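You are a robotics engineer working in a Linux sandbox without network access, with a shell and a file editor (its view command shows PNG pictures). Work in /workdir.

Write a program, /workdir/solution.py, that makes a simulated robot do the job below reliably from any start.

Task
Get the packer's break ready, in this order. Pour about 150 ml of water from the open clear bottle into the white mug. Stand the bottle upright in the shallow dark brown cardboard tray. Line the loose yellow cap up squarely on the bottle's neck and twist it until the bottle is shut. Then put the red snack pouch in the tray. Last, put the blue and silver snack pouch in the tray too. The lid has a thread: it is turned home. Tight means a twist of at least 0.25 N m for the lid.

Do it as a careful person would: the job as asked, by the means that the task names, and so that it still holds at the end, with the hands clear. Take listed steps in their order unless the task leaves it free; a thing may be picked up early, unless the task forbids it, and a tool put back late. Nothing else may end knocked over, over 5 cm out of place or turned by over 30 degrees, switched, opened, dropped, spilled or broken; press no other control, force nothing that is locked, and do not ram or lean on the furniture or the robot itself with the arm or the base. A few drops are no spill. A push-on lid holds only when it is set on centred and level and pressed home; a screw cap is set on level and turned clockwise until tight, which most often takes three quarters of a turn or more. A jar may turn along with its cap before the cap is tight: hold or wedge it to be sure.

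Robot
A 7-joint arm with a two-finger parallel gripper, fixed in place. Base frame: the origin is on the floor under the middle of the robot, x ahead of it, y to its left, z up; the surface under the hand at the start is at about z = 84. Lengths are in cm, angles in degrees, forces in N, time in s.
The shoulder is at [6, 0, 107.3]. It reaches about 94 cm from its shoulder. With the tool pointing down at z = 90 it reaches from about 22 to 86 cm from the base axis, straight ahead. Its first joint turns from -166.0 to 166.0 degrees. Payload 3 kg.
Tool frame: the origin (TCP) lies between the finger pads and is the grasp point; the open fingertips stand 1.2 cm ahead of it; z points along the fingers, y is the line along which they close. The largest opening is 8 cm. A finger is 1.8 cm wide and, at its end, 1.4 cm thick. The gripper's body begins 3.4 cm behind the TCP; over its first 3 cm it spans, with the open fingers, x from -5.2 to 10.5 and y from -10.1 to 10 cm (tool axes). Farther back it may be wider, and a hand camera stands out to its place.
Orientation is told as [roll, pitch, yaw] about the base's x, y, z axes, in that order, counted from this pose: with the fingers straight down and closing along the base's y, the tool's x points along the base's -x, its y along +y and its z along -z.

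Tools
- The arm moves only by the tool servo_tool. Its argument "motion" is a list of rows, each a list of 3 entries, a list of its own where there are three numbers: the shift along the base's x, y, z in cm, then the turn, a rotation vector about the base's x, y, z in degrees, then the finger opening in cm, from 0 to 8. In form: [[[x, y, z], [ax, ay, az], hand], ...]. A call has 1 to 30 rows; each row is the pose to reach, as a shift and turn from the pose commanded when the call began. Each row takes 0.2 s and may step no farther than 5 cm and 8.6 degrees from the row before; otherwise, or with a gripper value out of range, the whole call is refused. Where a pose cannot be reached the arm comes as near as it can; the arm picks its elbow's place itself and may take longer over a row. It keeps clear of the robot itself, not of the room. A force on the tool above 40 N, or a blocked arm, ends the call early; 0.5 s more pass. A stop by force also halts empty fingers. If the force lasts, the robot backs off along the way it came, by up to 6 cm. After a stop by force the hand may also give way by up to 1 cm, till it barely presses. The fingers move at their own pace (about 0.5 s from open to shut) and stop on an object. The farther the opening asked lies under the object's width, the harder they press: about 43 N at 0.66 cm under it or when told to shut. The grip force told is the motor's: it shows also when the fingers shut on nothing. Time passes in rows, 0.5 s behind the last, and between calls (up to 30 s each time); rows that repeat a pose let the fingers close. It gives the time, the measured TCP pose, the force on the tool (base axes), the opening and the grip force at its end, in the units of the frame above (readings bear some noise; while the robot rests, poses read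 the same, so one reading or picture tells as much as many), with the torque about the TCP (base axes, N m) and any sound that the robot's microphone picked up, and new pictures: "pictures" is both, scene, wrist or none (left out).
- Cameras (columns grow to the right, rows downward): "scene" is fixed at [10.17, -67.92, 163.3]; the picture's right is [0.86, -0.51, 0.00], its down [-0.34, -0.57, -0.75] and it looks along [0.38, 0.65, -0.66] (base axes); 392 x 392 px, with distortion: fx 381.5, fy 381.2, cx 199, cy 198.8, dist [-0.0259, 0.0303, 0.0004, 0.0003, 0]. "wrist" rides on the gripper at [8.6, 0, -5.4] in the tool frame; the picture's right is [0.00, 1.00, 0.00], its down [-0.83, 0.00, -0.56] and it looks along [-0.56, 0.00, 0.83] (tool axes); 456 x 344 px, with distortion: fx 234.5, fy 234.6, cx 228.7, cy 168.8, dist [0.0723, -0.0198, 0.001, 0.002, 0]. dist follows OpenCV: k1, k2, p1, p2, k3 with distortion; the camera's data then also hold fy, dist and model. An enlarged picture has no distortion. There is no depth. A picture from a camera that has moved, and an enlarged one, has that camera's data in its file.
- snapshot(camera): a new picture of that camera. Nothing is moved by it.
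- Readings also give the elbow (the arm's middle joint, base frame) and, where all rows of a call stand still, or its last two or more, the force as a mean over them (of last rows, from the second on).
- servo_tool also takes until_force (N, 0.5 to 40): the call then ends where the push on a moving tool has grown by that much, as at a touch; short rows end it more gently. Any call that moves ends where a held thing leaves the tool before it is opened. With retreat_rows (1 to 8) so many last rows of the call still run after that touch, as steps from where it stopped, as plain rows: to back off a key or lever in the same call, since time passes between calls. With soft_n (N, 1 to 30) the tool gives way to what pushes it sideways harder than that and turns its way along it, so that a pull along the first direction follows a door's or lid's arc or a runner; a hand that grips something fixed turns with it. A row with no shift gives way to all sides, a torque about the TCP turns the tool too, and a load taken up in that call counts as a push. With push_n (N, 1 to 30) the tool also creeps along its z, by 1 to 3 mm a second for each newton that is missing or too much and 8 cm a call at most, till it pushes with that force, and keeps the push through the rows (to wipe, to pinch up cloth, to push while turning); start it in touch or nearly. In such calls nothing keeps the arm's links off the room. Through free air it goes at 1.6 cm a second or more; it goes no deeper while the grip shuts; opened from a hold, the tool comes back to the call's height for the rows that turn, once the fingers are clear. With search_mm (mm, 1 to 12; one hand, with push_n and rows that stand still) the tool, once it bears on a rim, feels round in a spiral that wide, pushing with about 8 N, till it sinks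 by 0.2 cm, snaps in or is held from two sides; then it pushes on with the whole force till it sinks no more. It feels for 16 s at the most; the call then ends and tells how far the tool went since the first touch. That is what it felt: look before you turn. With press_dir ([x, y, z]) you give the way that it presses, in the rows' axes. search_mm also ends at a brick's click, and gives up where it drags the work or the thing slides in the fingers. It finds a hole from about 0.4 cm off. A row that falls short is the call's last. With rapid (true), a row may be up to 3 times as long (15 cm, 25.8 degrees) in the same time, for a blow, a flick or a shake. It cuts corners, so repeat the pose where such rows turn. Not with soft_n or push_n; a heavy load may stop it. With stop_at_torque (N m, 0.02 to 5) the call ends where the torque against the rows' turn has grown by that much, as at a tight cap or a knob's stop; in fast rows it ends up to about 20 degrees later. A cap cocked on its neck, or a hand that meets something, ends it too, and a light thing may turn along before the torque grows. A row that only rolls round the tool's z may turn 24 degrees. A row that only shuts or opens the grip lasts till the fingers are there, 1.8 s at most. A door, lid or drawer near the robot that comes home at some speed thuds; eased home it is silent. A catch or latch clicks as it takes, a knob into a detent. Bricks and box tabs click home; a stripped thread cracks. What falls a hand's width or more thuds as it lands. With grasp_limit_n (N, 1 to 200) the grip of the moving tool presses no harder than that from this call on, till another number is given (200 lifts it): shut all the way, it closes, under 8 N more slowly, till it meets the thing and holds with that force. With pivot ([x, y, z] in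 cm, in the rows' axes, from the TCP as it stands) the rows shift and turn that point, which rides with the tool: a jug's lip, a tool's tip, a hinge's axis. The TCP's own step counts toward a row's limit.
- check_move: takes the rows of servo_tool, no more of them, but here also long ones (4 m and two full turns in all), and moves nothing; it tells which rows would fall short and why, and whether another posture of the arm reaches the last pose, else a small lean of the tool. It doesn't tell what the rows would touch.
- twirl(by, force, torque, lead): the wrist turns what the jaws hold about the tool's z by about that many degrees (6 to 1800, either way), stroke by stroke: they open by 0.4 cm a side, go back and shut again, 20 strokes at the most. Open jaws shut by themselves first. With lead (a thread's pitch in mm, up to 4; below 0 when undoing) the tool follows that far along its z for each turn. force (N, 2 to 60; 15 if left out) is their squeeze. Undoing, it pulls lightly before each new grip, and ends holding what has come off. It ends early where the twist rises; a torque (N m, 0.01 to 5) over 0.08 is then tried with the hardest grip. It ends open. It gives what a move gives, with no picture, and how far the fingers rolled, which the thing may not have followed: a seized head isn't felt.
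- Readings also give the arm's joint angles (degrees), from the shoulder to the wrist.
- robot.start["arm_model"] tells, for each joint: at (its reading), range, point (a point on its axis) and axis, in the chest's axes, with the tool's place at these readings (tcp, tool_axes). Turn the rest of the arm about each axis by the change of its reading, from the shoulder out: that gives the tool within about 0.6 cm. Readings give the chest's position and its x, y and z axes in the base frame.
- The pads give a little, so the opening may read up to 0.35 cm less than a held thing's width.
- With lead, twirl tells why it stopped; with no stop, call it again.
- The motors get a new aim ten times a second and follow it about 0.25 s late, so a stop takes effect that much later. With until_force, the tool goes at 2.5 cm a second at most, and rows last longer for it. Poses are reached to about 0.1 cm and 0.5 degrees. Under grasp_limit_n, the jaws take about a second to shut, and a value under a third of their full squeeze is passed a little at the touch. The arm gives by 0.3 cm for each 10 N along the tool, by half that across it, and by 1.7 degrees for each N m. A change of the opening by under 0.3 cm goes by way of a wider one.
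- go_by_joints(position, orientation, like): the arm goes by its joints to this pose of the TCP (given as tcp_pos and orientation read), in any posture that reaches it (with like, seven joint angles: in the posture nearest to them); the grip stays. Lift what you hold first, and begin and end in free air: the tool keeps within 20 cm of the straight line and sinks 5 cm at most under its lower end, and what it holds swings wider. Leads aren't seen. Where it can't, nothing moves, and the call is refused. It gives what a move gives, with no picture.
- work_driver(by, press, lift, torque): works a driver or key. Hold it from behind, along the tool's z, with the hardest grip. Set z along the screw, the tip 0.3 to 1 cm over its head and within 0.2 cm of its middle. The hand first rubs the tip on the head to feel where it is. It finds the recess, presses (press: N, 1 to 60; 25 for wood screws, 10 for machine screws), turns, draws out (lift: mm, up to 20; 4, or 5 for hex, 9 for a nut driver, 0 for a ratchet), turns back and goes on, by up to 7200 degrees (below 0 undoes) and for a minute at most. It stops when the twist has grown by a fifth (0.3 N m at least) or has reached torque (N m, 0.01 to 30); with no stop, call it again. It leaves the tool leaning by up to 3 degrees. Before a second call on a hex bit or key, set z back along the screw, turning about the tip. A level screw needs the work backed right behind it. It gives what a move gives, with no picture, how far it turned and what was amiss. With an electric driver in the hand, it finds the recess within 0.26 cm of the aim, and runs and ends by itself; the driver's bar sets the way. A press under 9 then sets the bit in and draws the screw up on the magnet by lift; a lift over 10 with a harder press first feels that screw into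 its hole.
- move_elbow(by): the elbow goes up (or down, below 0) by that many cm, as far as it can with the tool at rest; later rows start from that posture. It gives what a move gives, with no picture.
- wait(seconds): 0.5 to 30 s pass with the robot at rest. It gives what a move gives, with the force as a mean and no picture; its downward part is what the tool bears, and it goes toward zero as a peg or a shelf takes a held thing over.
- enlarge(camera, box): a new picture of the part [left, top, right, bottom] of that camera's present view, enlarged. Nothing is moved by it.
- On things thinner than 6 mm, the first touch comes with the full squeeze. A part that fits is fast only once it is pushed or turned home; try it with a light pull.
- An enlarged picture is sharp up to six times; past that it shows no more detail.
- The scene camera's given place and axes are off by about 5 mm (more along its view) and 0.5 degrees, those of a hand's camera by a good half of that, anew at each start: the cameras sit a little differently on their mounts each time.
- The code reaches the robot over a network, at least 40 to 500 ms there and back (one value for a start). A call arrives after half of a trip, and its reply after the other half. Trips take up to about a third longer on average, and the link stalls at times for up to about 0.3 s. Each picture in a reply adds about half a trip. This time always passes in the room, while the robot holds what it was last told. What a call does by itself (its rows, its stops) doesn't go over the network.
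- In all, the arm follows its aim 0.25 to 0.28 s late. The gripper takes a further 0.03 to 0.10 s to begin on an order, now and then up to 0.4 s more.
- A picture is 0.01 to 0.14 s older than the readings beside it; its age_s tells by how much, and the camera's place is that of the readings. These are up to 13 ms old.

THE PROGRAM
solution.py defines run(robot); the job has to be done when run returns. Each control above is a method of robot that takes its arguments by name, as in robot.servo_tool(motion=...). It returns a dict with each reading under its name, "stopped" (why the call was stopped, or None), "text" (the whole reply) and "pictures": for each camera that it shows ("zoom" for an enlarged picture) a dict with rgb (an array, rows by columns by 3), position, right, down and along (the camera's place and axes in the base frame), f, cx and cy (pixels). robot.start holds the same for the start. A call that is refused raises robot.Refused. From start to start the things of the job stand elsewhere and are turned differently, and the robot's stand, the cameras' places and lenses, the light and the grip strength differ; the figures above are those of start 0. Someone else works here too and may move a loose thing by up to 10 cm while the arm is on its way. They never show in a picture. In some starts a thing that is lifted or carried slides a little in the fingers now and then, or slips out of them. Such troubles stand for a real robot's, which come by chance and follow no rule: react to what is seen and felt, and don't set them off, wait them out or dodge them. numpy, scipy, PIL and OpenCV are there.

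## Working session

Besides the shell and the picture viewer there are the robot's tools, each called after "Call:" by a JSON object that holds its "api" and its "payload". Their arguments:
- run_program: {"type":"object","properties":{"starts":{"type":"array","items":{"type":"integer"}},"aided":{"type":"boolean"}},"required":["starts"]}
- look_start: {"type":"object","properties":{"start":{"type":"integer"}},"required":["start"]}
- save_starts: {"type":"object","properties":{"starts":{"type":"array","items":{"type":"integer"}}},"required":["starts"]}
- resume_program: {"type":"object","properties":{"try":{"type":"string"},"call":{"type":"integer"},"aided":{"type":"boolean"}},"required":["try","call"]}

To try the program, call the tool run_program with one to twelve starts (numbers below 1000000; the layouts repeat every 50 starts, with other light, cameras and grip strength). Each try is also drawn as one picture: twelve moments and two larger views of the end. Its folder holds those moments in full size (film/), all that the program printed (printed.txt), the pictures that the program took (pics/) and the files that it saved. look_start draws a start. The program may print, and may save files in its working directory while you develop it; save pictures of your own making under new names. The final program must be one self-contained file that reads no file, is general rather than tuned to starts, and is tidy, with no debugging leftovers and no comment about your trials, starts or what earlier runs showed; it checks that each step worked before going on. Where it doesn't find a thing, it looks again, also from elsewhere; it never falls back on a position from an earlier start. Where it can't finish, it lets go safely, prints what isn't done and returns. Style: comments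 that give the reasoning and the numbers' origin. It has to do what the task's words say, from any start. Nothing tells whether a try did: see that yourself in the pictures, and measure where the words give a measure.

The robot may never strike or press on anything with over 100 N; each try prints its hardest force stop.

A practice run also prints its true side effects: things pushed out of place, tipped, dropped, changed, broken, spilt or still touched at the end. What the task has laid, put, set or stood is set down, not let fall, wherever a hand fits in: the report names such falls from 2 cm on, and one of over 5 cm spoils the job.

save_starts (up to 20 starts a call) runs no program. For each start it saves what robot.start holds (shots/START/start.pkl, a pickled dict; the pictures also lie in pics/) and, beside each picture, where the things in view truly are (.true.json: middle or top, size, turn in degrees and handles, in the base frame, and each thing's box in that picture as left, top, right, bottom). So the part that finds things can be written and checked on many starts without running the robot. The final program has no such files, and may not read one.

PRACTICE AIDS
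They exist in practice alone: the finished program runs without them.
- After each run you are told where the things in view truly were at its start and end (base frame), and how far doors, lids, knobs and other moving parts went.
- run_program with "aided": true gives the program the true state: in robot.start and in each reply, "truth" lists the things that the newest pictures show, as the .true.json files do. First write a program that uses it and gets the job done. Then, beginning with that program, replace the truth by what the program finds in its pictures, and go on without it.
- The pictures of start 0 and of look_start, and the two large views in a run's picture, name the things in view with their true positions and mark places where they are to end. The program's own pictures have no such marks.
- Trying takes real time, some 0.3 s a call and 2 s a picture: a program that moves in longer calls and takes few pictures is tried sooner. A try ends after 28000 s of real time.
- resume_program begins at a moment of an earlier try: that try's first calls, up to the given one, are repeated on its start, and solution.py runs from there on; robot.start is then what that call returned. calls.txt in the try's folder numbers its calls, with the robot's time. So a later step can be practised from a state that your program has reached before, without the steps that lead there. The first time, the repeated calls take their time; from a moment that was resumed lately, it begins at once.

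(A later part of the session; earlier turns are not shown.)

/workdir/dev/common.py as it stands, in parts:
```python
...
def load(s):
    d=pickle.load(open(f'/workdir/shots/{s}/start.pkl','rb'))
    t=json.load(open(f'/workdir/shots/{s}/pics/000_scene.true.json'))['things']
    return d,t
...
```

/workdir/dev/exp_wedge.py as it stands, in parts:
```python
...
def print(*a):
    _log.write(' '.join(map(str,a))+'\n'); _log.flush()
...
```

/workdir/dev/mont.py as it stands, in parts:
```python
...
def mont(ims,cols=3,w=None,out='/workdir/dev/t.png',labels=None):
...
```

View /workdir/dev/t.png

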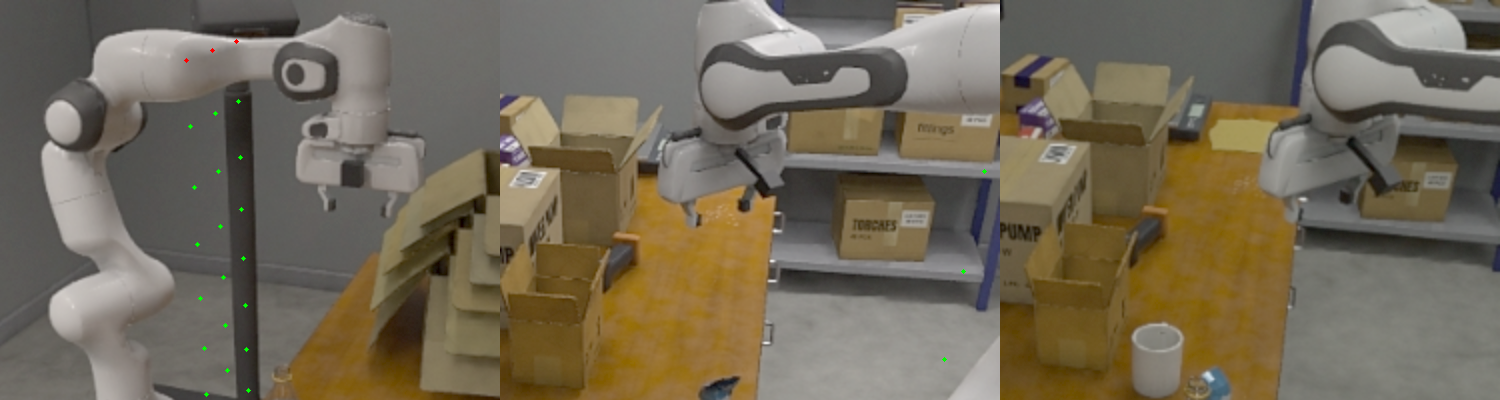

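```bash
cd /workdir && ls . dev runs && cat dev/kin0.py dev/base.py dev/common.py dev/x.py dev/mont.py
```

```text
.:
dev
pics
runs
shots
solution.py
start0

dev:
base.py
common.py
exp_wedge.py
grid_scene0.png
grid_scene1.png
grid_wrist0.png
grid_wrist1.png
k.py
kin0.py
layouts.txt
mont.py
t.png
t1.py
t2.py
x.py

runs:
002_start1
004_start0
005_start0
006_start10
007_start10
007_start60
008_start10
009_start10
010_start10
010_start110
010_start160
010_start60
011_start0
011_start1
011_start13
011_start15
011_start16
011_start19
011_start2
011_start32
011_start36
011_start6
011_start7
011_start9
UPPER, FORE, KNEE, WOFF, TOOL = 31.6, 38.4, 8.25, 8.8, 20.7
SH = np.array([6., 0., 107.3])
LIM = np.array([[-164.0, 164.0], [-99.0, 99.0], [-164.0, 164.0], [6.0, 174.0], [-164.0, 164.0], [-33.0, 179.0], [-209.0, 119.0]])
def rz(a):
    c, s = np.cos(a), np.sin(a); o, l = np.zeros_like(a), np.ones_like(a)
    return np.stack([c, -s, o, s, c, o, o, o, l], -1).reshape(a.shape + (3, 3))
def ry(a):
    c, s = np.cos(a), np.sin(a); o, l = np.zeros_like(a), np.ones_like(a)
    return np.stack([c, o, s, o, l, o, -s, o, c], -1).reshape(a.shape + (3, 3))
def fk(q):
    a = np.radians(np.asarray(q, float))
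    R3 = rz(a[..., 0]) @ ry(a[..., 1]) @ rz(a[..., 2])
    E = SH + R3 @ [KNEE, 0, UPPER]
    R4 = R3 @ ry(a[..., 3])
    W = E + R4 @ [-KNEE, 0, FORE]
    R6 = R4 @ rz(a[..., 4]) @ ry(a[..., 5])
    P = W + R6 @ [-WOFF, 0, TOOL]
    return P, R6 @ rz(a[..., 6]), E, W
def ik(p, R, q7=np.arange(-205, 119, 4.)):
    q7 = np.radians(q7); R6 = R @ rz(-q7)
    W = p - R6 @ [-WOFF, 0, TOOL] - SH
    d2 = (W ** 2).sum(-1); l1, l2 = np.hypot(UPPER, KNEE), np.hypot(FORE, KNEE)
    out = []
    with np.errstate(invalid='ignore'):
        q4 = np.arccos((d2 - l1 * l1 - l2 * l2) / (2 * l1 * l2)) + np.arctan2(KNEE, UPPER) + np.arctan2(KNEE, FORE)
        u = np.einsum('nji,j->ni', ry(q4), [KNEE, 0, UPPER]) + [-KNEE, 0, FORE]
        v = np.einsum('nji,nj->ni', R6, W)
        for s in (1, -1):
            q5 = np.arcsin(-v[:, 1] / u[:, 0]); q5 = q5 if s > 0 else np.pi - q5
            q6 = np.arctan2(u[:, 0] * np.cos(q5), u[:, 2]) - np.arctan2(v[:, 0], v[:, 2])
            R3 = R6 @ ry(-q6) @ rz(-q5) @ ry(-q4)
            for t in (1, -1):
                q2 = t * np.arccos(R3[:, 2, 2]); q1 = np.arctan2(t * R3[:, 1, 2], t * R3[:, 0, 2]); q3 = np.arctan2(t * R3[:, 2, 1], -t * R3[:, 2, 0])
                out.append(np.degrees(np.stack([q1, q2, q3, q4, q5, q6, q7], -1)))
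        Q = np.concatenate(out); mid = LIM.mean(1); Q = (Q - mid + 180) % 360 - 180 + mid
        return Q[((Q > LIM[:, 0]) & (Q < LIM[:, 1])).all(1)]
import numpy as np, cv2, pickle, time
from scipy.spatial.transform import Rotation as Rot
R0 = np.diag([-1., 1., -1.])
def rot_of(o): return Rot.from_euler('xyz', o, degrees=True).as_matrix() @ R0
def ori_of(R): return Rot.from_matrix(R @ R0).as_euler('xyz', degrees=True)
def rv(v): return Rot.from_rotvec(np.radians(v)).as_matrix()
def tool(az, tilt, roll=0):
    # tool z leaning from straight down by tilt toward azimuth az; roll 0: camera behind/below, 180: camera ahead/on top
    return rv([0,0,az]) @ rv([0,-tilt,0]) @ rv([0,0,roll]) @ R0
class A:
    def __init__(s, robot):
        s.r = robot; s.last = robot.start
        s.p = np.array(robot.start['tcp_pos']); s.R = rot_of(robot.start['orientation']); s.g = 8.0
    def rows(s, p, R, step=4.5, astep=8, g=None):
        g = s.g if g is None else g
        d = np.array(p) - s.p; w = np.degrees(Rot.from_matrix(R @ s.R.T).as_rotvec())
        n = max(1, int(np.ceil(max(np.linalg.norm(d) / step, np.linalg.norm(w) / astep))))
        return [(s.p + d * (i + 1) / n, rv(w * (i + 1) / n) @ s.R, g) for i in range(n)]
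    def send(s, poses, **kw):
        for i in range(0, len(poses), 20):
            ch = poses[i:i + 20]
            m = [[(p - s.p).tolist(), np.degrees(Rot.from_matrix(R @ s.R.T).as_rotvec()).tolist(), float(g)] for p, R, g in ch]
            s.last = s.r.servo_tool(motion=m, **kw)
            s.p, s.R, s.g = ch[-1]
            if s.last['stopped']:
                s.sync(); break
        return s.last
    def sync(s):
        s.p = np.array(s.last['tcp_pos']); s.R = rot_of(s.last['orientation'])
    def move(s, p, R=None, step=4.5, astep=8, g=None, **kw):
        r = s.send(s.rows(p, s.R if R is None else R, step, astep, g), **kw)
        e = np.array(r['tcp_pos']) - p
        if np.linalg.norm(e) > .3: print('off', e)
        return r
    def go(s, p, R, like=None):
        kw = {} if like is None else dict(like=list(map(float, like)))
        s.last = s.r.go_by_joints(position=list(map(float, p)), orientation=ori_of(R).tolist(), **kw); s.sync(); return s.last
def truth(rep, T):
    for x in rep.get('truth', []):
        n = x['name']
        if n == 'snack pouch': n = 'red' if max(x['size']) > 13 else 'blue'
        T[n] = x
    return T
def proj(c, P):
    d = np.array(P, float) - c['position']; z = d @ c['along']
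    return np.array([c['cx'] + c['f'] * (d @ c['right']) / z, c['cy'] + c['f'] * (d @ c['down']) / z])
import pickle,json,numpy as np,cv2
def load(s):
    d=pickle.load(open(f'/workdir/shots/{s}/start.pkl','rb'))
    t=json.load(open(f'/workdir/shots/{s}/pics/000_scene.true.json'))['things']
    return d,t
def truth(s):
    o={}
    for cam in ('scene','wrist'):
        for x in json.load(open(f'/workdir/shots/{s}/pics/000_{cam}.true.json'))['things']:
            n=x['name']
            if n=='snack pouch': n='red' if x['size'][2]>13 else 'blue'
            o[n]=x
    return o
import warnings; warnings.simplefilter('ignore')
np.set_printoptions(precision=2,suppress=True,linewidth=150)
def pick(p,R,ref=None):
    Q=ik(np.array(p,float),R); P,_,E,W=fk(Q)
    m=np.minimum(Q-LIM[:,0],LIM[:,1]-Q).min(1)
    c=-np.minimum(m,35)-0.5*np.minimum(W[:,2],p[2]+4)+np.abs(Q[:,2])*.15+np.abs(Q[:,0]-45)*.05
    return Q[np.argmin(c)]
def zoom(robot,cam,name,P,hw):
    c=proj(cam,P); h,w=cam['rgb'].shape[:2]; hh=hw*h/w
    return robot.enlarge(camera=name,box=[max(0,int(c[0]-hw)),max(0,int(c[1]-hh)),min(w,int(c[0]+hw)),min(h,int(c[1]+hh))])
def show(tag,r,T):
    truth(r,T); b=T['water bottle']; l=T.get('lid',{})
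    print(tag,r['clock'],r['tcp_pos'],r['orientation'],'F',r.get('mean force',r['contact_force']),'T',r['torque'],'g',r['gripper_width'],r['grasp_force'],'B',b['centre'],b['yaw'],b['tilt'],'L',l.get('centre'),l.get('yaw'),l.get('tilt'),r['stopped'] or '',
      {k:v for k,v in r.items() if k not in ('stopped','text','clock','tcp_pos','orientation','contact_force','mean force','torque','gripper_width','grasp_force','joint angles','elbow','chest position','chest axes','truth','pictures') and not k.startswith(('joints allow','stopped'))} or '')
_log=open('log.txt','w')
def print(*a):
    _log.write(' '.join(map(str,a))+'\n'); _log.flush()
import sys,cv2,glob,numpy as np
def mont(ims,cols=3,w=None,out='/workdir/dev/t.png',labels=None):
    ims=[cv2.imread(i) if isinstance(i,str) else i for i in ims]
    if w: ims=[cv2.resize(i,(w,int(i.shape[0]*w/i.shape[1])),interpolation=cv2.INTER_AREA if w<i.shape[1] else cv2.INTER_CUBIC) for i in ims]
    H=max(i.shape[0] for i in ims);W=max(i.shape[1] for i in ims)
    g=np.zeros((H*((len(ims)+cols-1)//cols),W*cols,3),np.uint8)
    for k,i in enumerate(ims):
        y,x=k//cols*H,k%cols*W
        g[y:y+i.shape[0],x:x+i.shape[1]]=i if i.ndim==3 else i[...,None]
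        if labels: cv2.putText(g,str(labels[k]),(x+3,y+14),0,.5,(0,255,0),1)
    cv2.imwrite(out,g)
if __name__=='__main__':
    mont(sys.argv[3:],int(sys.argv[1]),int(sys.argv[2]) or None,labels=[f.split('/')[-1][:-4] for f in sys.argv[3:]])
```

```bash
cd /workdir && cat dev/exp_wedge.py && tail -80 solution.py
```

```text
import numpy as np, cv2, pickle, time
from scipy.spatial.transform import Rotation as Rot
R0 = np.diag([-1., 1., -1.])
def rot_of(o): return Rot.from_euler('xyz', o, degrees=True).as_matrix() @ R0
def ori_of(R): return Rot.from_matrix(R @ R0).as_euler('xyz', degrees=True)
def rv(v): return Rot.from_rotvec(np.radians(v)).as_matrix()
def tool(az, tilt, roll=0):
    # tool z leaning from straight down by tilt toward azimuth az; roll 0: camera behind/below, 180: camera ahead/on top
    return rv([0,0,az]) @ rv([0,-tilt,0]) @ rv([0,0,roll]) @ R0
class A:
    def __init__(s, robot):
        s.r = robot; s.last = robot.start
        s.p = np.array(robot.start['tcp_pos']); s.R = rot_of(robot.start['orientation']); s.g = 8.0
    def rows(s, p, R, step=4.5, astep=8, g=None):
        g = s.g if g is None else g
        d = np.array(p) - s.p; w = np.degrees(Rot.from_matrix(R @ s.R.T).as_rotvec())
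        n = max(1, int(np.ceil(max(np.linalg.norm(d) / step, np.linalg.norm(w) / astep))))
        return [(s.p + d * (i + 1) / n, rv(w * (i + 1) / n) @ s.R, g) for i in range(n)]
    def send(s, poses, **kw):
        for i in range(0, len(poses), 20):
            ch = poses[i:i + 20]
            m = [[(p - s.p).tolist(), np.degrees(Rot.from_matrix(R @ s.R.T).as_rotvec()).tolist(), float(g)] for p, R, g in ch]
            s.last = s.r.servo_tool(motion=m, **kw)
            s.p, s.R, s.g = ch[-1]
            if s.last['stopped']:
                s.sync(); break
        return s.last
    def sync(s):
        s.p = np.array(s.last['tcp_pos']); s.R = rot_of(s.last['orientation'])
    def move(s, p, R=None, step=4.5, astep=8, g=None, **kw):
        r = s.send(s.rows(p, s.R if R is None else R, step, astep, g), **kw)
        e = np.array(r['tcp_pos']) - p
        if np.linalg.norm(e) > .3: print('off', e)
        return r
    def go(s, p, R, like=None):
        kw = {} if like is None else dict(like=list(map(float, like)))
        s.last = s.r.go_by_joints(position=list(map(float, p)), orientation=ori_of(R).tolist(), **kw); s.sync(); return s.last
def truth(rep, T):
    for x in rep.get('truth', []):
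        n = x['name']
        if n == 'snack pouch': n = 'red' if max(x['size']) > 13 else 'blue'
        T[n] = x
    return T
def proj(c, P):
    d = np.array(P, float) - c['position']; z = d @ c['along']
    return np.array([c['cx'] + c['f'] * (d @ c['right']) / z, c['cy'] + c['f'] * (d @ c['down']) / z])
UPPER, FORE, KNEE, WOFF, TOOL = 31.6, 38.4, 8.25, 8.8, 20.7
SH = np.array([6., 0., 107.3])
LIM = np.array([[-164.0, 164.0], [-99.0, 99.0], [-164.0, 164.0], [6.0, 174.0], [-164.0, 164.0], [-33.0, 179.0], [-209.0, 119.0]])
def rz(a):
    c, s = np.cos(a), np.sin(a); o, l = np.zeros_like(a), np.ones_like(a)
    return np.stack([c, -s, o, s, c, o, o, o, l], -1).reshape(a.shape + (3, 3))
def ry(a):
    c, s = np.cos(a), np.sin(a); o, l = np.zeros_like(a), np.ones_like(a)
    return np.stack([c, o, s, o, l, o, -s, o, c], -1).reshape(a.shape + (3, 3))
def fk(q):
    a = np.radians(np.asarray(q, float))
    R3 = rz(a[..., 0]) @ ry(a[..., 1]) @ rz(a[..., 2])
    E = SH + R3 @ [KNEE, 0, UPPER]
    R4 = R3 @ ry(a[..., 3])
    W = E + R4 @ [-KNEE, 0, FORE]
    R6 = R4 @ rz(a[..., 4]) @ ry(a[..., 5])
    P = W + R6 @ [-WOFF, 0, TOOL]
    return P, R6 @ rz(a[..., 6]), E, W
def ik(p, R, q7=np.arange(-205, 119, 4.)):
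    q7 = np.radians(q7); R6 = R @ rz(-q7)
    W = p - R6 @ [-WOFF, 0, TOOL] - SH
    d2 = (W ** 2).sum(-1); l1, l2 = np.hypot(UPPER, KNEE), np.hypot(FORE, KNEE)
    out = []
    with np.errstate(invalid='ignore'):
        q4 = np.arccos((d2 - l1 * l1 - l2 * l2) / (2 * l1 * l2)) + np.arctan2(KNEE, UPPER) + np.arctan2(KNEE, FORE)
        u = np.einsum('nji,j->ni', ry(q4), [KNEE, 0, UPPER]) + [-KNEE, 0, FORE]
        v = np.einsum('nji,nj->ni', R6, W)
        for s in (1, -1):
            q5 = np.arcsin(-v[:, 1] / u[:, 0]); q5 = q5 if s > 0 else np.pi - q5
            q6 = np.arctan2(u[:, 0] * np.cos(q5), u[:, 2]) - np.arctan2(v[:, 0], v[:, 2])
            R3 = R6 @ ry(-q6) @ rz(-q5) @ ry(-q4)
            for t in (1, -1):
                q2 = t * np.arccos(R3[:, 2, 2]); q1 = np.arctan2(t * R3[:, 1, 2], t * R3[:, 0, 2]); q3 = np.arctan2(t * R3[:, 2, 1], -t * R3[:, 2, 0])
                out.append(np.degrees(np.stack([q1, q2, q3, q4, q5, q6, q7], -1)))
        Q = np.concatenate(out); mid = LIM.mean(1); Q = (Q - mid + 180) % 360 - 180 + mid
        return Q[((Q > LIM[:, 0]) & (Q < LIM[:, 1])).all(1)]
import warnings; warnings.simplefilter('ignore')
np.set_printoptions(precision=2,suppress=True,linewidth=150)
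def pick(p,R,ref=None):
    Q=ik(np.array(p,float),R); P,_,E,W=fk(Q)
    m=np.minimum(Q-LIM[:,0],LIM[:,1]-Q).min(1)
    c=-np.minimum(m,35)-0.5*np.minimum(W[:,2],p[2]+4)+np.abs(Q[:,2])*.15+np.abs(Q[:,0]-45)*.05
    return Q[np.argmin(c)]
def zoom(robot,cam,name,P,hw):
    c=proj(cam,P); h,w=cam['rgb'].shape[:2]; hh=hw*h/w
    return robot.enlarge(camera=name,box=[max(0,int(c[0]-hw)),max(0,int(c[1]-hh)),min(w,int(c[0]+hw)),min(h,int(c[1]+hh))])
def show(tag,r,T):
    truth(r,T); b=T['water bottle']; l=T.get('lid',{})
    print(tag,r['clock'],r['tcp_pos'],r['orientation'],'F',r.get('mean force',r['contact_force']),'T',r['torque'],'g',r['gripper_width'],r['grasp_force'],'B',b['centre'],b['yaw'],b['tilt'],'L',l.get('centre'),l.get('yaw'),l.get('tilt'),r['stopped'] or '',
      {k:v for k,v in r.items() if k not in ('stopped','text','clock','tcp_pos','orientation','contact_force','mean force','torque','gripper_width','grasp_force','joint angles','elbow','chest position','chest axes','truth','pictures') and not k.startswith(('joints allow','stopped'))} or '')
_log=open('log.txt','w')
def print(*a):
    _log.write(' '.join(map(str,a))+'\n'); _log.flush()
def run(robot):
    a = A(robot); T = truth(robot.start, {})
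    tau = 0 if robot.start['contact_force']==[0.7, 0.6, -0.8] else 35
    b = np.array(T['water bottle']['centre'])
    az=-5; R = tool(az,90,180); d=R[:,2]; H=12.5
    g = np.array([b[0],b[1],84+H])-0.1*d
    p0 = g-9*d+[0,0,20]; r=a.go(p0,R,pick(p0,R)); a.p,a.R=p0,R
    r=a.move(g-9*d,R); truth(r,T); print(b,T['water bottle']['centre']); g[:2]=T['water bottle']['centre'][:2]
    r=a.move(g,R,step=1.5); r=a.move(g,R,g=0); show('grip',r,T)
    r=a.move(g+[0,0,8],R,step=2,grasp_limit_n=20)
    t=T['card tray']; y=np.radians(t['yaw']); e1=-np.array([np.cos(y),np.sin(y),0]); e2=np.array([-np.sin(y),np.cos(y),0]); u=(e1+e2)/2**.5
    R=tool(0,90,180); d=R[:,2]; s=np.array([*t['centre'][:2],84.4+H])+5.9*e1+2.4*e2
    r=a.move(s-1.4*u+[0,0,8],R,step=3)
    r=a.move(s-1.4*u+[0,0,1],step=2); r=a.move(a.p-[0,0,1.6],step=.2,until_force=3); show('down',r,T); z=r['tcp_pos'][2]
    r=a.move(a.p+[0,0,.3]); s[2]=z+.3; r=a.move(s+.4*u,step=.3); show('corner',r,T); print(T['card tray'])
    r=a.move(a.p-[0,0,1],step=.1,until_force=3); show('down',r,T)
    r=a.move(a.p,g=8); r=a.move(a.p-7*d+[0,0,2],step=2); r=a.move(a.p+[0,0,20]); show('free',r,T)
    R=tool(45,tau); p=np.array([28,40,120]); r=a.go(p,R,pick(p,R)); a.p,a.R=p,R
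    r=robot.snapshot(camera='wrist'); truth(r,T)
    if 'lid' not in T: r=a.move(p,tool(45,0),pictures='wrist'); truth(r,T)
    l=np.array(T['lid']['centre']); print(l)
    hz=1.4 if tau==0 else 1.6
    g=np.array([l[0],l[1],84+hz])
    r=a.move(g+[0,0,5],R)
    r=a.move(g+[0,0,.5],R,step=1); r=a.move(g-[0,0,.6],step=.1,until_force=3); show('table',r,T)
    r=a.move(a.p+[0,0,.15]); r=a.move(a.p,g=0); show('cap',r,T); z0=r['tcp_pos'][2]
    r=a.move(a.p+[0,0,28],pictures='wrist'); show('lift',r,T)
    off=np.array(T['lid']['centre'])-r['tcp_pos']; off[2]=0
    b=np.array(T['water bottle']['centre']); n=np.array([b[0],b[1],105.7+z0-84])-off
    r=a.move(n+[0,0,5])
    r=a.move(n+[0,0,1],step=1); r=a.move(a.p+n+[0,0,.6]-r['tcp_pos'],pictures='wrist'); show('hover',r,T)
    r=a.move(a.p-[0,0,2],step=.1,until_force=4); show('touch',r,T)
    C=np.array([*T['water bottle']['centre'][:2],r['tcp_pos'][2]]); arm=np.array(r['tcp_pos'])-C
    def pose(ang,dz=0,side=0): return C+rv([0,0,ang])@arm+[0,0,dz]+side, rv([0,0,ang])@R
    def rel(r): truth(r,T); return ' rel %d'%((T['water bottle']['yaw']-T['lid']['yaw'])%360)
    print(rel(r))
    A0=0
    for k in range(8):
        r=a.move(*pose(A0),g=0); r=a.move(*pose(A0),g=4.4); A0=45; r=a.move(*pose(A0)); r=a.move(*pose(A0),g=0)
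        r=a.move(*pose(A0,-.45)); show('press',r,T)
        r=a.move(*pose(-45,-.55),astep=5,stop_at_torque=.1); show('turn'+rel(r),r,T); C[2]=r['tcp_pos'][2]
        A0=np.degrees(Rot.from_matrix(a.R@R.T).as_rotvec())[2]
        if r['stopped']: break
    C[2]-=.3
    r=a.move(a.p,g=4.4); A0=45; r=a.move(*pose(A0)); r=a.move(*pose(A0),g=0)
    w=rv([0,0,-25])@u
    r=a.move(*pose(A0,-.7),step=.2); show('press',r,T)
    for side in (0,.2,.4,.6,.8,1.0):
        r=a.move(*pose(A0,-.7,side*w),step=.1); show(' side %s'%side,r,T); A0-=15
        r=a.move(*pose(A0,-.7,side*w),astep=2,stop_at_torque=.5); show('turn'+rel(r),r,T)
    print(T['card tray'],w)
    r=a.move(*pose(A0,-.1),step=.2); show('back'+rel(r),r,T);r=a.move(a.p,g=5); show('open'+rel(r),r,T)
    def go(s, p, R, like=None):
        kw = {} if like is None else dict(like=list(map(float, like)))
        s.last = s.r.go_by_joints(position=list(map(float, p)), orientation=ori_of(R).tolist(), **kw); s.sync(); return s.last
def truth(rep, T):
    for x in rep.get('truth', []):
        n = x['name']
        if n == 'snack pouch': n = 'red' if max(x['size']) > 13 else 'blue'
        T[n] = x
    return T
def proj(c, P):
    d = np.array(P, float) - c['position']; z = d @ c['along']
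    return np.array([c['cx'] + c['f'] * (d @ c['right']) / z, c['cy'] + c['f'] * (d @ c['down']) / z])
UPPER, FORE, KNEE, WOFF, TOOL = 31.6, 38.4, 8.25, 8.8, 20.7
SH = np.array([6., 0., 107.3])
LIM = np.array([[-164.0, 164.0], [-99.0, 99.0], [-164.0, 164.0], [6.0, 174.0], [-164.0, 164.0], [-33.0, 179.0], [-209.0, 119.0]])
def rz(a):
    c, s = np.cos(a), np.sin(a); o, l = np.zeros_like(a), np.ones_like(a)
    return np.stack([c, -s, o, s, c, o, o, o, l], -1).reshape(a.shape + (3, 3))
def ry(a):
    c, s = np.cos(a), np.sin(a); o, l = np.zeros_like(a), np.ones_like(a)
    return np.stack([c, o, s, o, l, o, -s, o, c], -1).reshape(a.shape + (3, 3))
def fk(q):
    a = np.radians(np.asarray(q, float))
    R3 = rz(a[..., 0]) @ ry(a[..., 1]) @ rz(a[..., 2])
    E = SH + R3 @ [KNEE, 0, UPPER]
    R4 = R3 @ ry(a[..., 3])
    W = E + R4 @ [-KNEE, 0, FORE]
    R6 = R4 @ rz(a[..., 4]) @ ry(a[..., 5])
    P = W + R6 @ [-WOFF, 0, TOOL]
    return P, R6 @ rz(a[..., 6]), E, W
def ik(p, R, q7=np.arange(-205, 119, 4.)):
    q7 = np.radians(q7); R6 = R @ rz(-q7)
    W = p - R6 @ [-WOFF, 0, TOOL] - SH
    d2 = (W ** 2).sum(-1); l1, l2 = np.hypot(UPPER, KNEE), np.hypot(FORE, KNEE)
    out = []
    with np.errstate(invalid='ignore'):
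        q4 = np.arccos((d2 - l1 * l1 - l2 * l2) / (2 * l1 * l2)) + np.arctan2(KNEE, UPPER) + np.arctan2(KNEE, FORE)
        u = np.einsum('nji,j->ni', ry(q4), [KNEE, 0, UPPER]) + [-KNEE, 0, FORE]
        v = np.einsum('nji,nj->ni', R6, W)
        for s in (1, -1):
            q5 = np.arcsin(-v[:, 1] / u[:, 0]); q5 = q5 if s > 0 else np.pi - q5
            q6 = np.arctan2(u[:, 0] * np.cos(q5), u[:, 2]) - np.arctan2(v[:, 0], v[:, 2])
            R3 = R6 @ ry(-q6) @ rz(-q5) @ ry(-q4)
            for t in (1, -1):
                q2 = t * np.arccos(R3[:, 2, 2]); q1 = np.arctan2(t * R3[:, 1, 2], t * R3[:, 0, 2]); q3 = np.arctan2(t * R3[:, 2, 1], -t * R3[:, 2, 0])
                out.append(np.degrees(np.stack([q1, q2, q3, q4, q5, q6, q7], -1)))
        Q = np.concatenate(out); mid = LIM.mean(1); Q = (Q - mid + 180) % 360 - 180 + mid
        return Q[((Q > LIM[:, 0]) & (Q < LIM[:, 1])).all(1)]
import warnings; warnings.simplefilter('ignore')
np.set_printoptions(precision=2,suppress=True,linewidth=150)
def pick(p,R,ref=None):
    Q=ik(np.array(p,float),R); P,_,E,W=fk(Q)
    m=np.minimum(Q-LIM[:,0],LIM[:,1]-Q).min(1)
    c=-np.minimum(m,35)-0.5*np.minimum(W[:,2],p[2]+4)+np.abs(Q[:,2])*.15+np.abs(Q[:,0]-45)*.05
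    return Q[np.argmin(c)]
def zoom(robot,cam,name,P,hw):
    c=proj(cam,P); h,w=cam['rgb'].shape[:2]; hh=hw*h/w
    return robot.enlarge(camera=name,box=[max(0,int(c[0]-hw)),max(0,int(c[1]-hh)),min(w,int(c[0]+hw)),min(h,int(c[1]+hh))])
def show(tag,r,T):
    truth(r,T); b=T['water bottle']; l=T.get('lid',{})
    print(tag,r['clock'],r['tcp_pos'],r['orientation'],'F',r.get('mean force',r['contact_force']),'T',r['torque'],'g',r['gripper_width'],r['grasp_force'],'B',b['centre'],b['yaw'],b['tilt'],'L',l.get('centre'),l.get('yaw'),l.get('tilt'),r['stopped'] or '',
      {k:v for k,v in r.items() if k not in ('stopped','text','clock','tcp_pos','orientation','contact_force','mean force','torque','gripper_width','grasp_force','joint angles','elbow','chest position','chest axes','truth','pictures') and not k.startswith(('joints allow','stopped'))} or '')
_log=open('log.txt','w')
def print(*a):
    _log.write(' '.join(map(str,a))+'\n'); _log.flush()
def run(robot):
    a = A(robot); T = truth(robot.start, {})
    c=robot.start['pictures']['scene'];P=c['position']+c['along']*(90-c['position'][2])/c['along'][2]
    a0=np.degrees(np.arctan2(P[1],P[0]-6))
    pics=[c,robot.start['pictures']['wrist']]
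    a.move(a.p+[0,0,135-a.p[2]])
    for da,r,tilt,roll in [(-42,42,-15,0),(0,42,-15,0),(42,42,-15,0),(32,70,34,180),(0,70,34,180),(-32,70,34,180)]:
        if roll and da>0:
            az=[np.degrees(np.arctan2(T[n]['centre'][1],T[n]['centre'][0]-6)) for n in ['water bottle','mug','card tray','lid','red','blue'] if n in T]; a0=(min(az)+max(az))/2
        p=np.array([6,0,137])+rv([0,0,a0+da])@[r,0,0]; R=tool(a0+da,tilt,roll)
        Q=ik(p,R,np.array([-roll+.01])); Q=Q[np.argsort(np.abs(Q[:,2])+np.abs(Q[:,4]))]
        r=a.go(p,R,Q[0]); print(r['clock'],Q[0],r['joint angles'])
        r=robot.snapshot(camera='wrist'); truth(r,T); pics.append(r['pictures']['wrist'])
    r=robot.snapshot(camera='scene'); truth(r,T); pics.append(r['pictures']['scene'])
    pickle.dump((pics,T),open('survey.pkl','wb'))
```

View /workdir/start0/pics/000_scene.png

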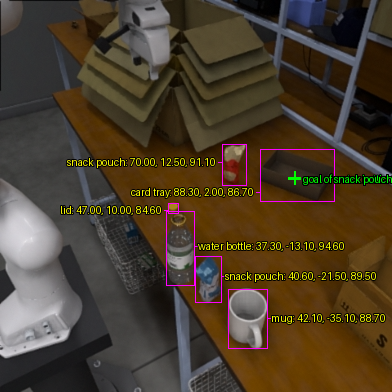

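View /workdir/start0/pics/000_wrist.png

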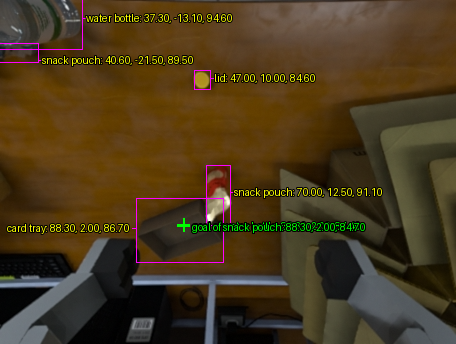

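```bash
cd /workdir && cat dev/layouts.txt | head -50; cat > dev/t3.py <<'E'
import pickle,sys,cv2
sys.path.insert(0,'dev')
from mont import mont
ims=[]
for s in sys.argv[1:]:
    pics,T=pickle.load(open(f'runs/011_start{s}/survey.pkl','rb'))
    ims+=[p['rgb'][...,::-1].copy() for p in pics[:8]]
mont(ims,4,456)
print({k:(v if k!='rgb' else v.shape) for k,v in pics[2].items()})
E
python3 dev/t3.py 1 7
```

```text
0 tcp [44.32, 15.26, 127.17] cam [ 10.17 -67.92 163.3 ] [ 0.38  0.65 -0.66] 381.5 234.5 [0.0, -0.01, 107.3]
     water bottle [37.3, -13.1, 94.6] [6.4, 6.4, 21.3] -179.0 0 [84.0, 105.3]
     mug [42.1, -35.1, 88.7] [11.6, 7.8, 9.5] -106.0 0 [84.0, 93.5]
     card tray inside [88.3, 2.0, 84.4] [18.2, 11.2] -63.0 None None
     snack pouch [70.0, 12.5, 91.1] [6.3, 5.1, 14.1] 124.0 0 [84.0, 98.1]
     card tray [88.3, 2.0, 86.7] [20.0, 13.0, 5.5] -63.0 0 [84.0, 89.5]
     snack pouch [40.6, -21.5, 89.5] [6.4, 4.9, 11.0] -155.0 0 [84.0, 95.0]
     lid [47.0, 10.0, 84.6] [3.2, 3.2, 1.3] -90.0 0 [84.0, 85.3]
1 tcp [40.89, -1.13, 121.6] cam [ 12.11 106.12 154.13] [ 0.38 -0.75 -0.54] 322.9 234.5 [0.01, -0.01, 107.29]
     water bottle [31.7, 22.5, 94.6] [6.4, 6.4, 21.3] 96.0 0 [84.0, 105.3]
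     mug [28.2, 33.8, 88.7] [11.6, 7.8, 9.5] -129.0 0 [84.0, 93.5]
     card tray inside [70.3, 59.9, 84.4] [18.2, 11.2] 100.0 None None
     snack pouch [45.3, 42.5, 91.1] [6.3, 5.1, 14.1] 80.0 0 [84.0, 98.1]
     card tray [70.3, 59.9, 86.7] [20.0, 13.0, 5.5] 100.0 0 [84.0, 89.5]
     snack pouch [44.4, 28.2, 89.5] [6.4, 4.9, 11.0] 132.0 0 [84.0, 95.0]
{'position': array([ 40.74,  -4.75, 144.38]), 'right': array([0.1333, 0.9911, 0.0013]), 'down': array([ 0.9354, -0.1262,  0.3302]), 'along': array([ 0.3273, -0.0427, -0.944 ]), 'f': 234.5, 'cx': 228.7, 'cy': 168.8, 'fy': 234.6, 'dist': array([ 0.0723, -0.0198,  0.001 ,  0.002 ,  0.    ]), 'model': 'radial', 'age_s': 0.043, 'rgb': (344, 456, 3)}
```

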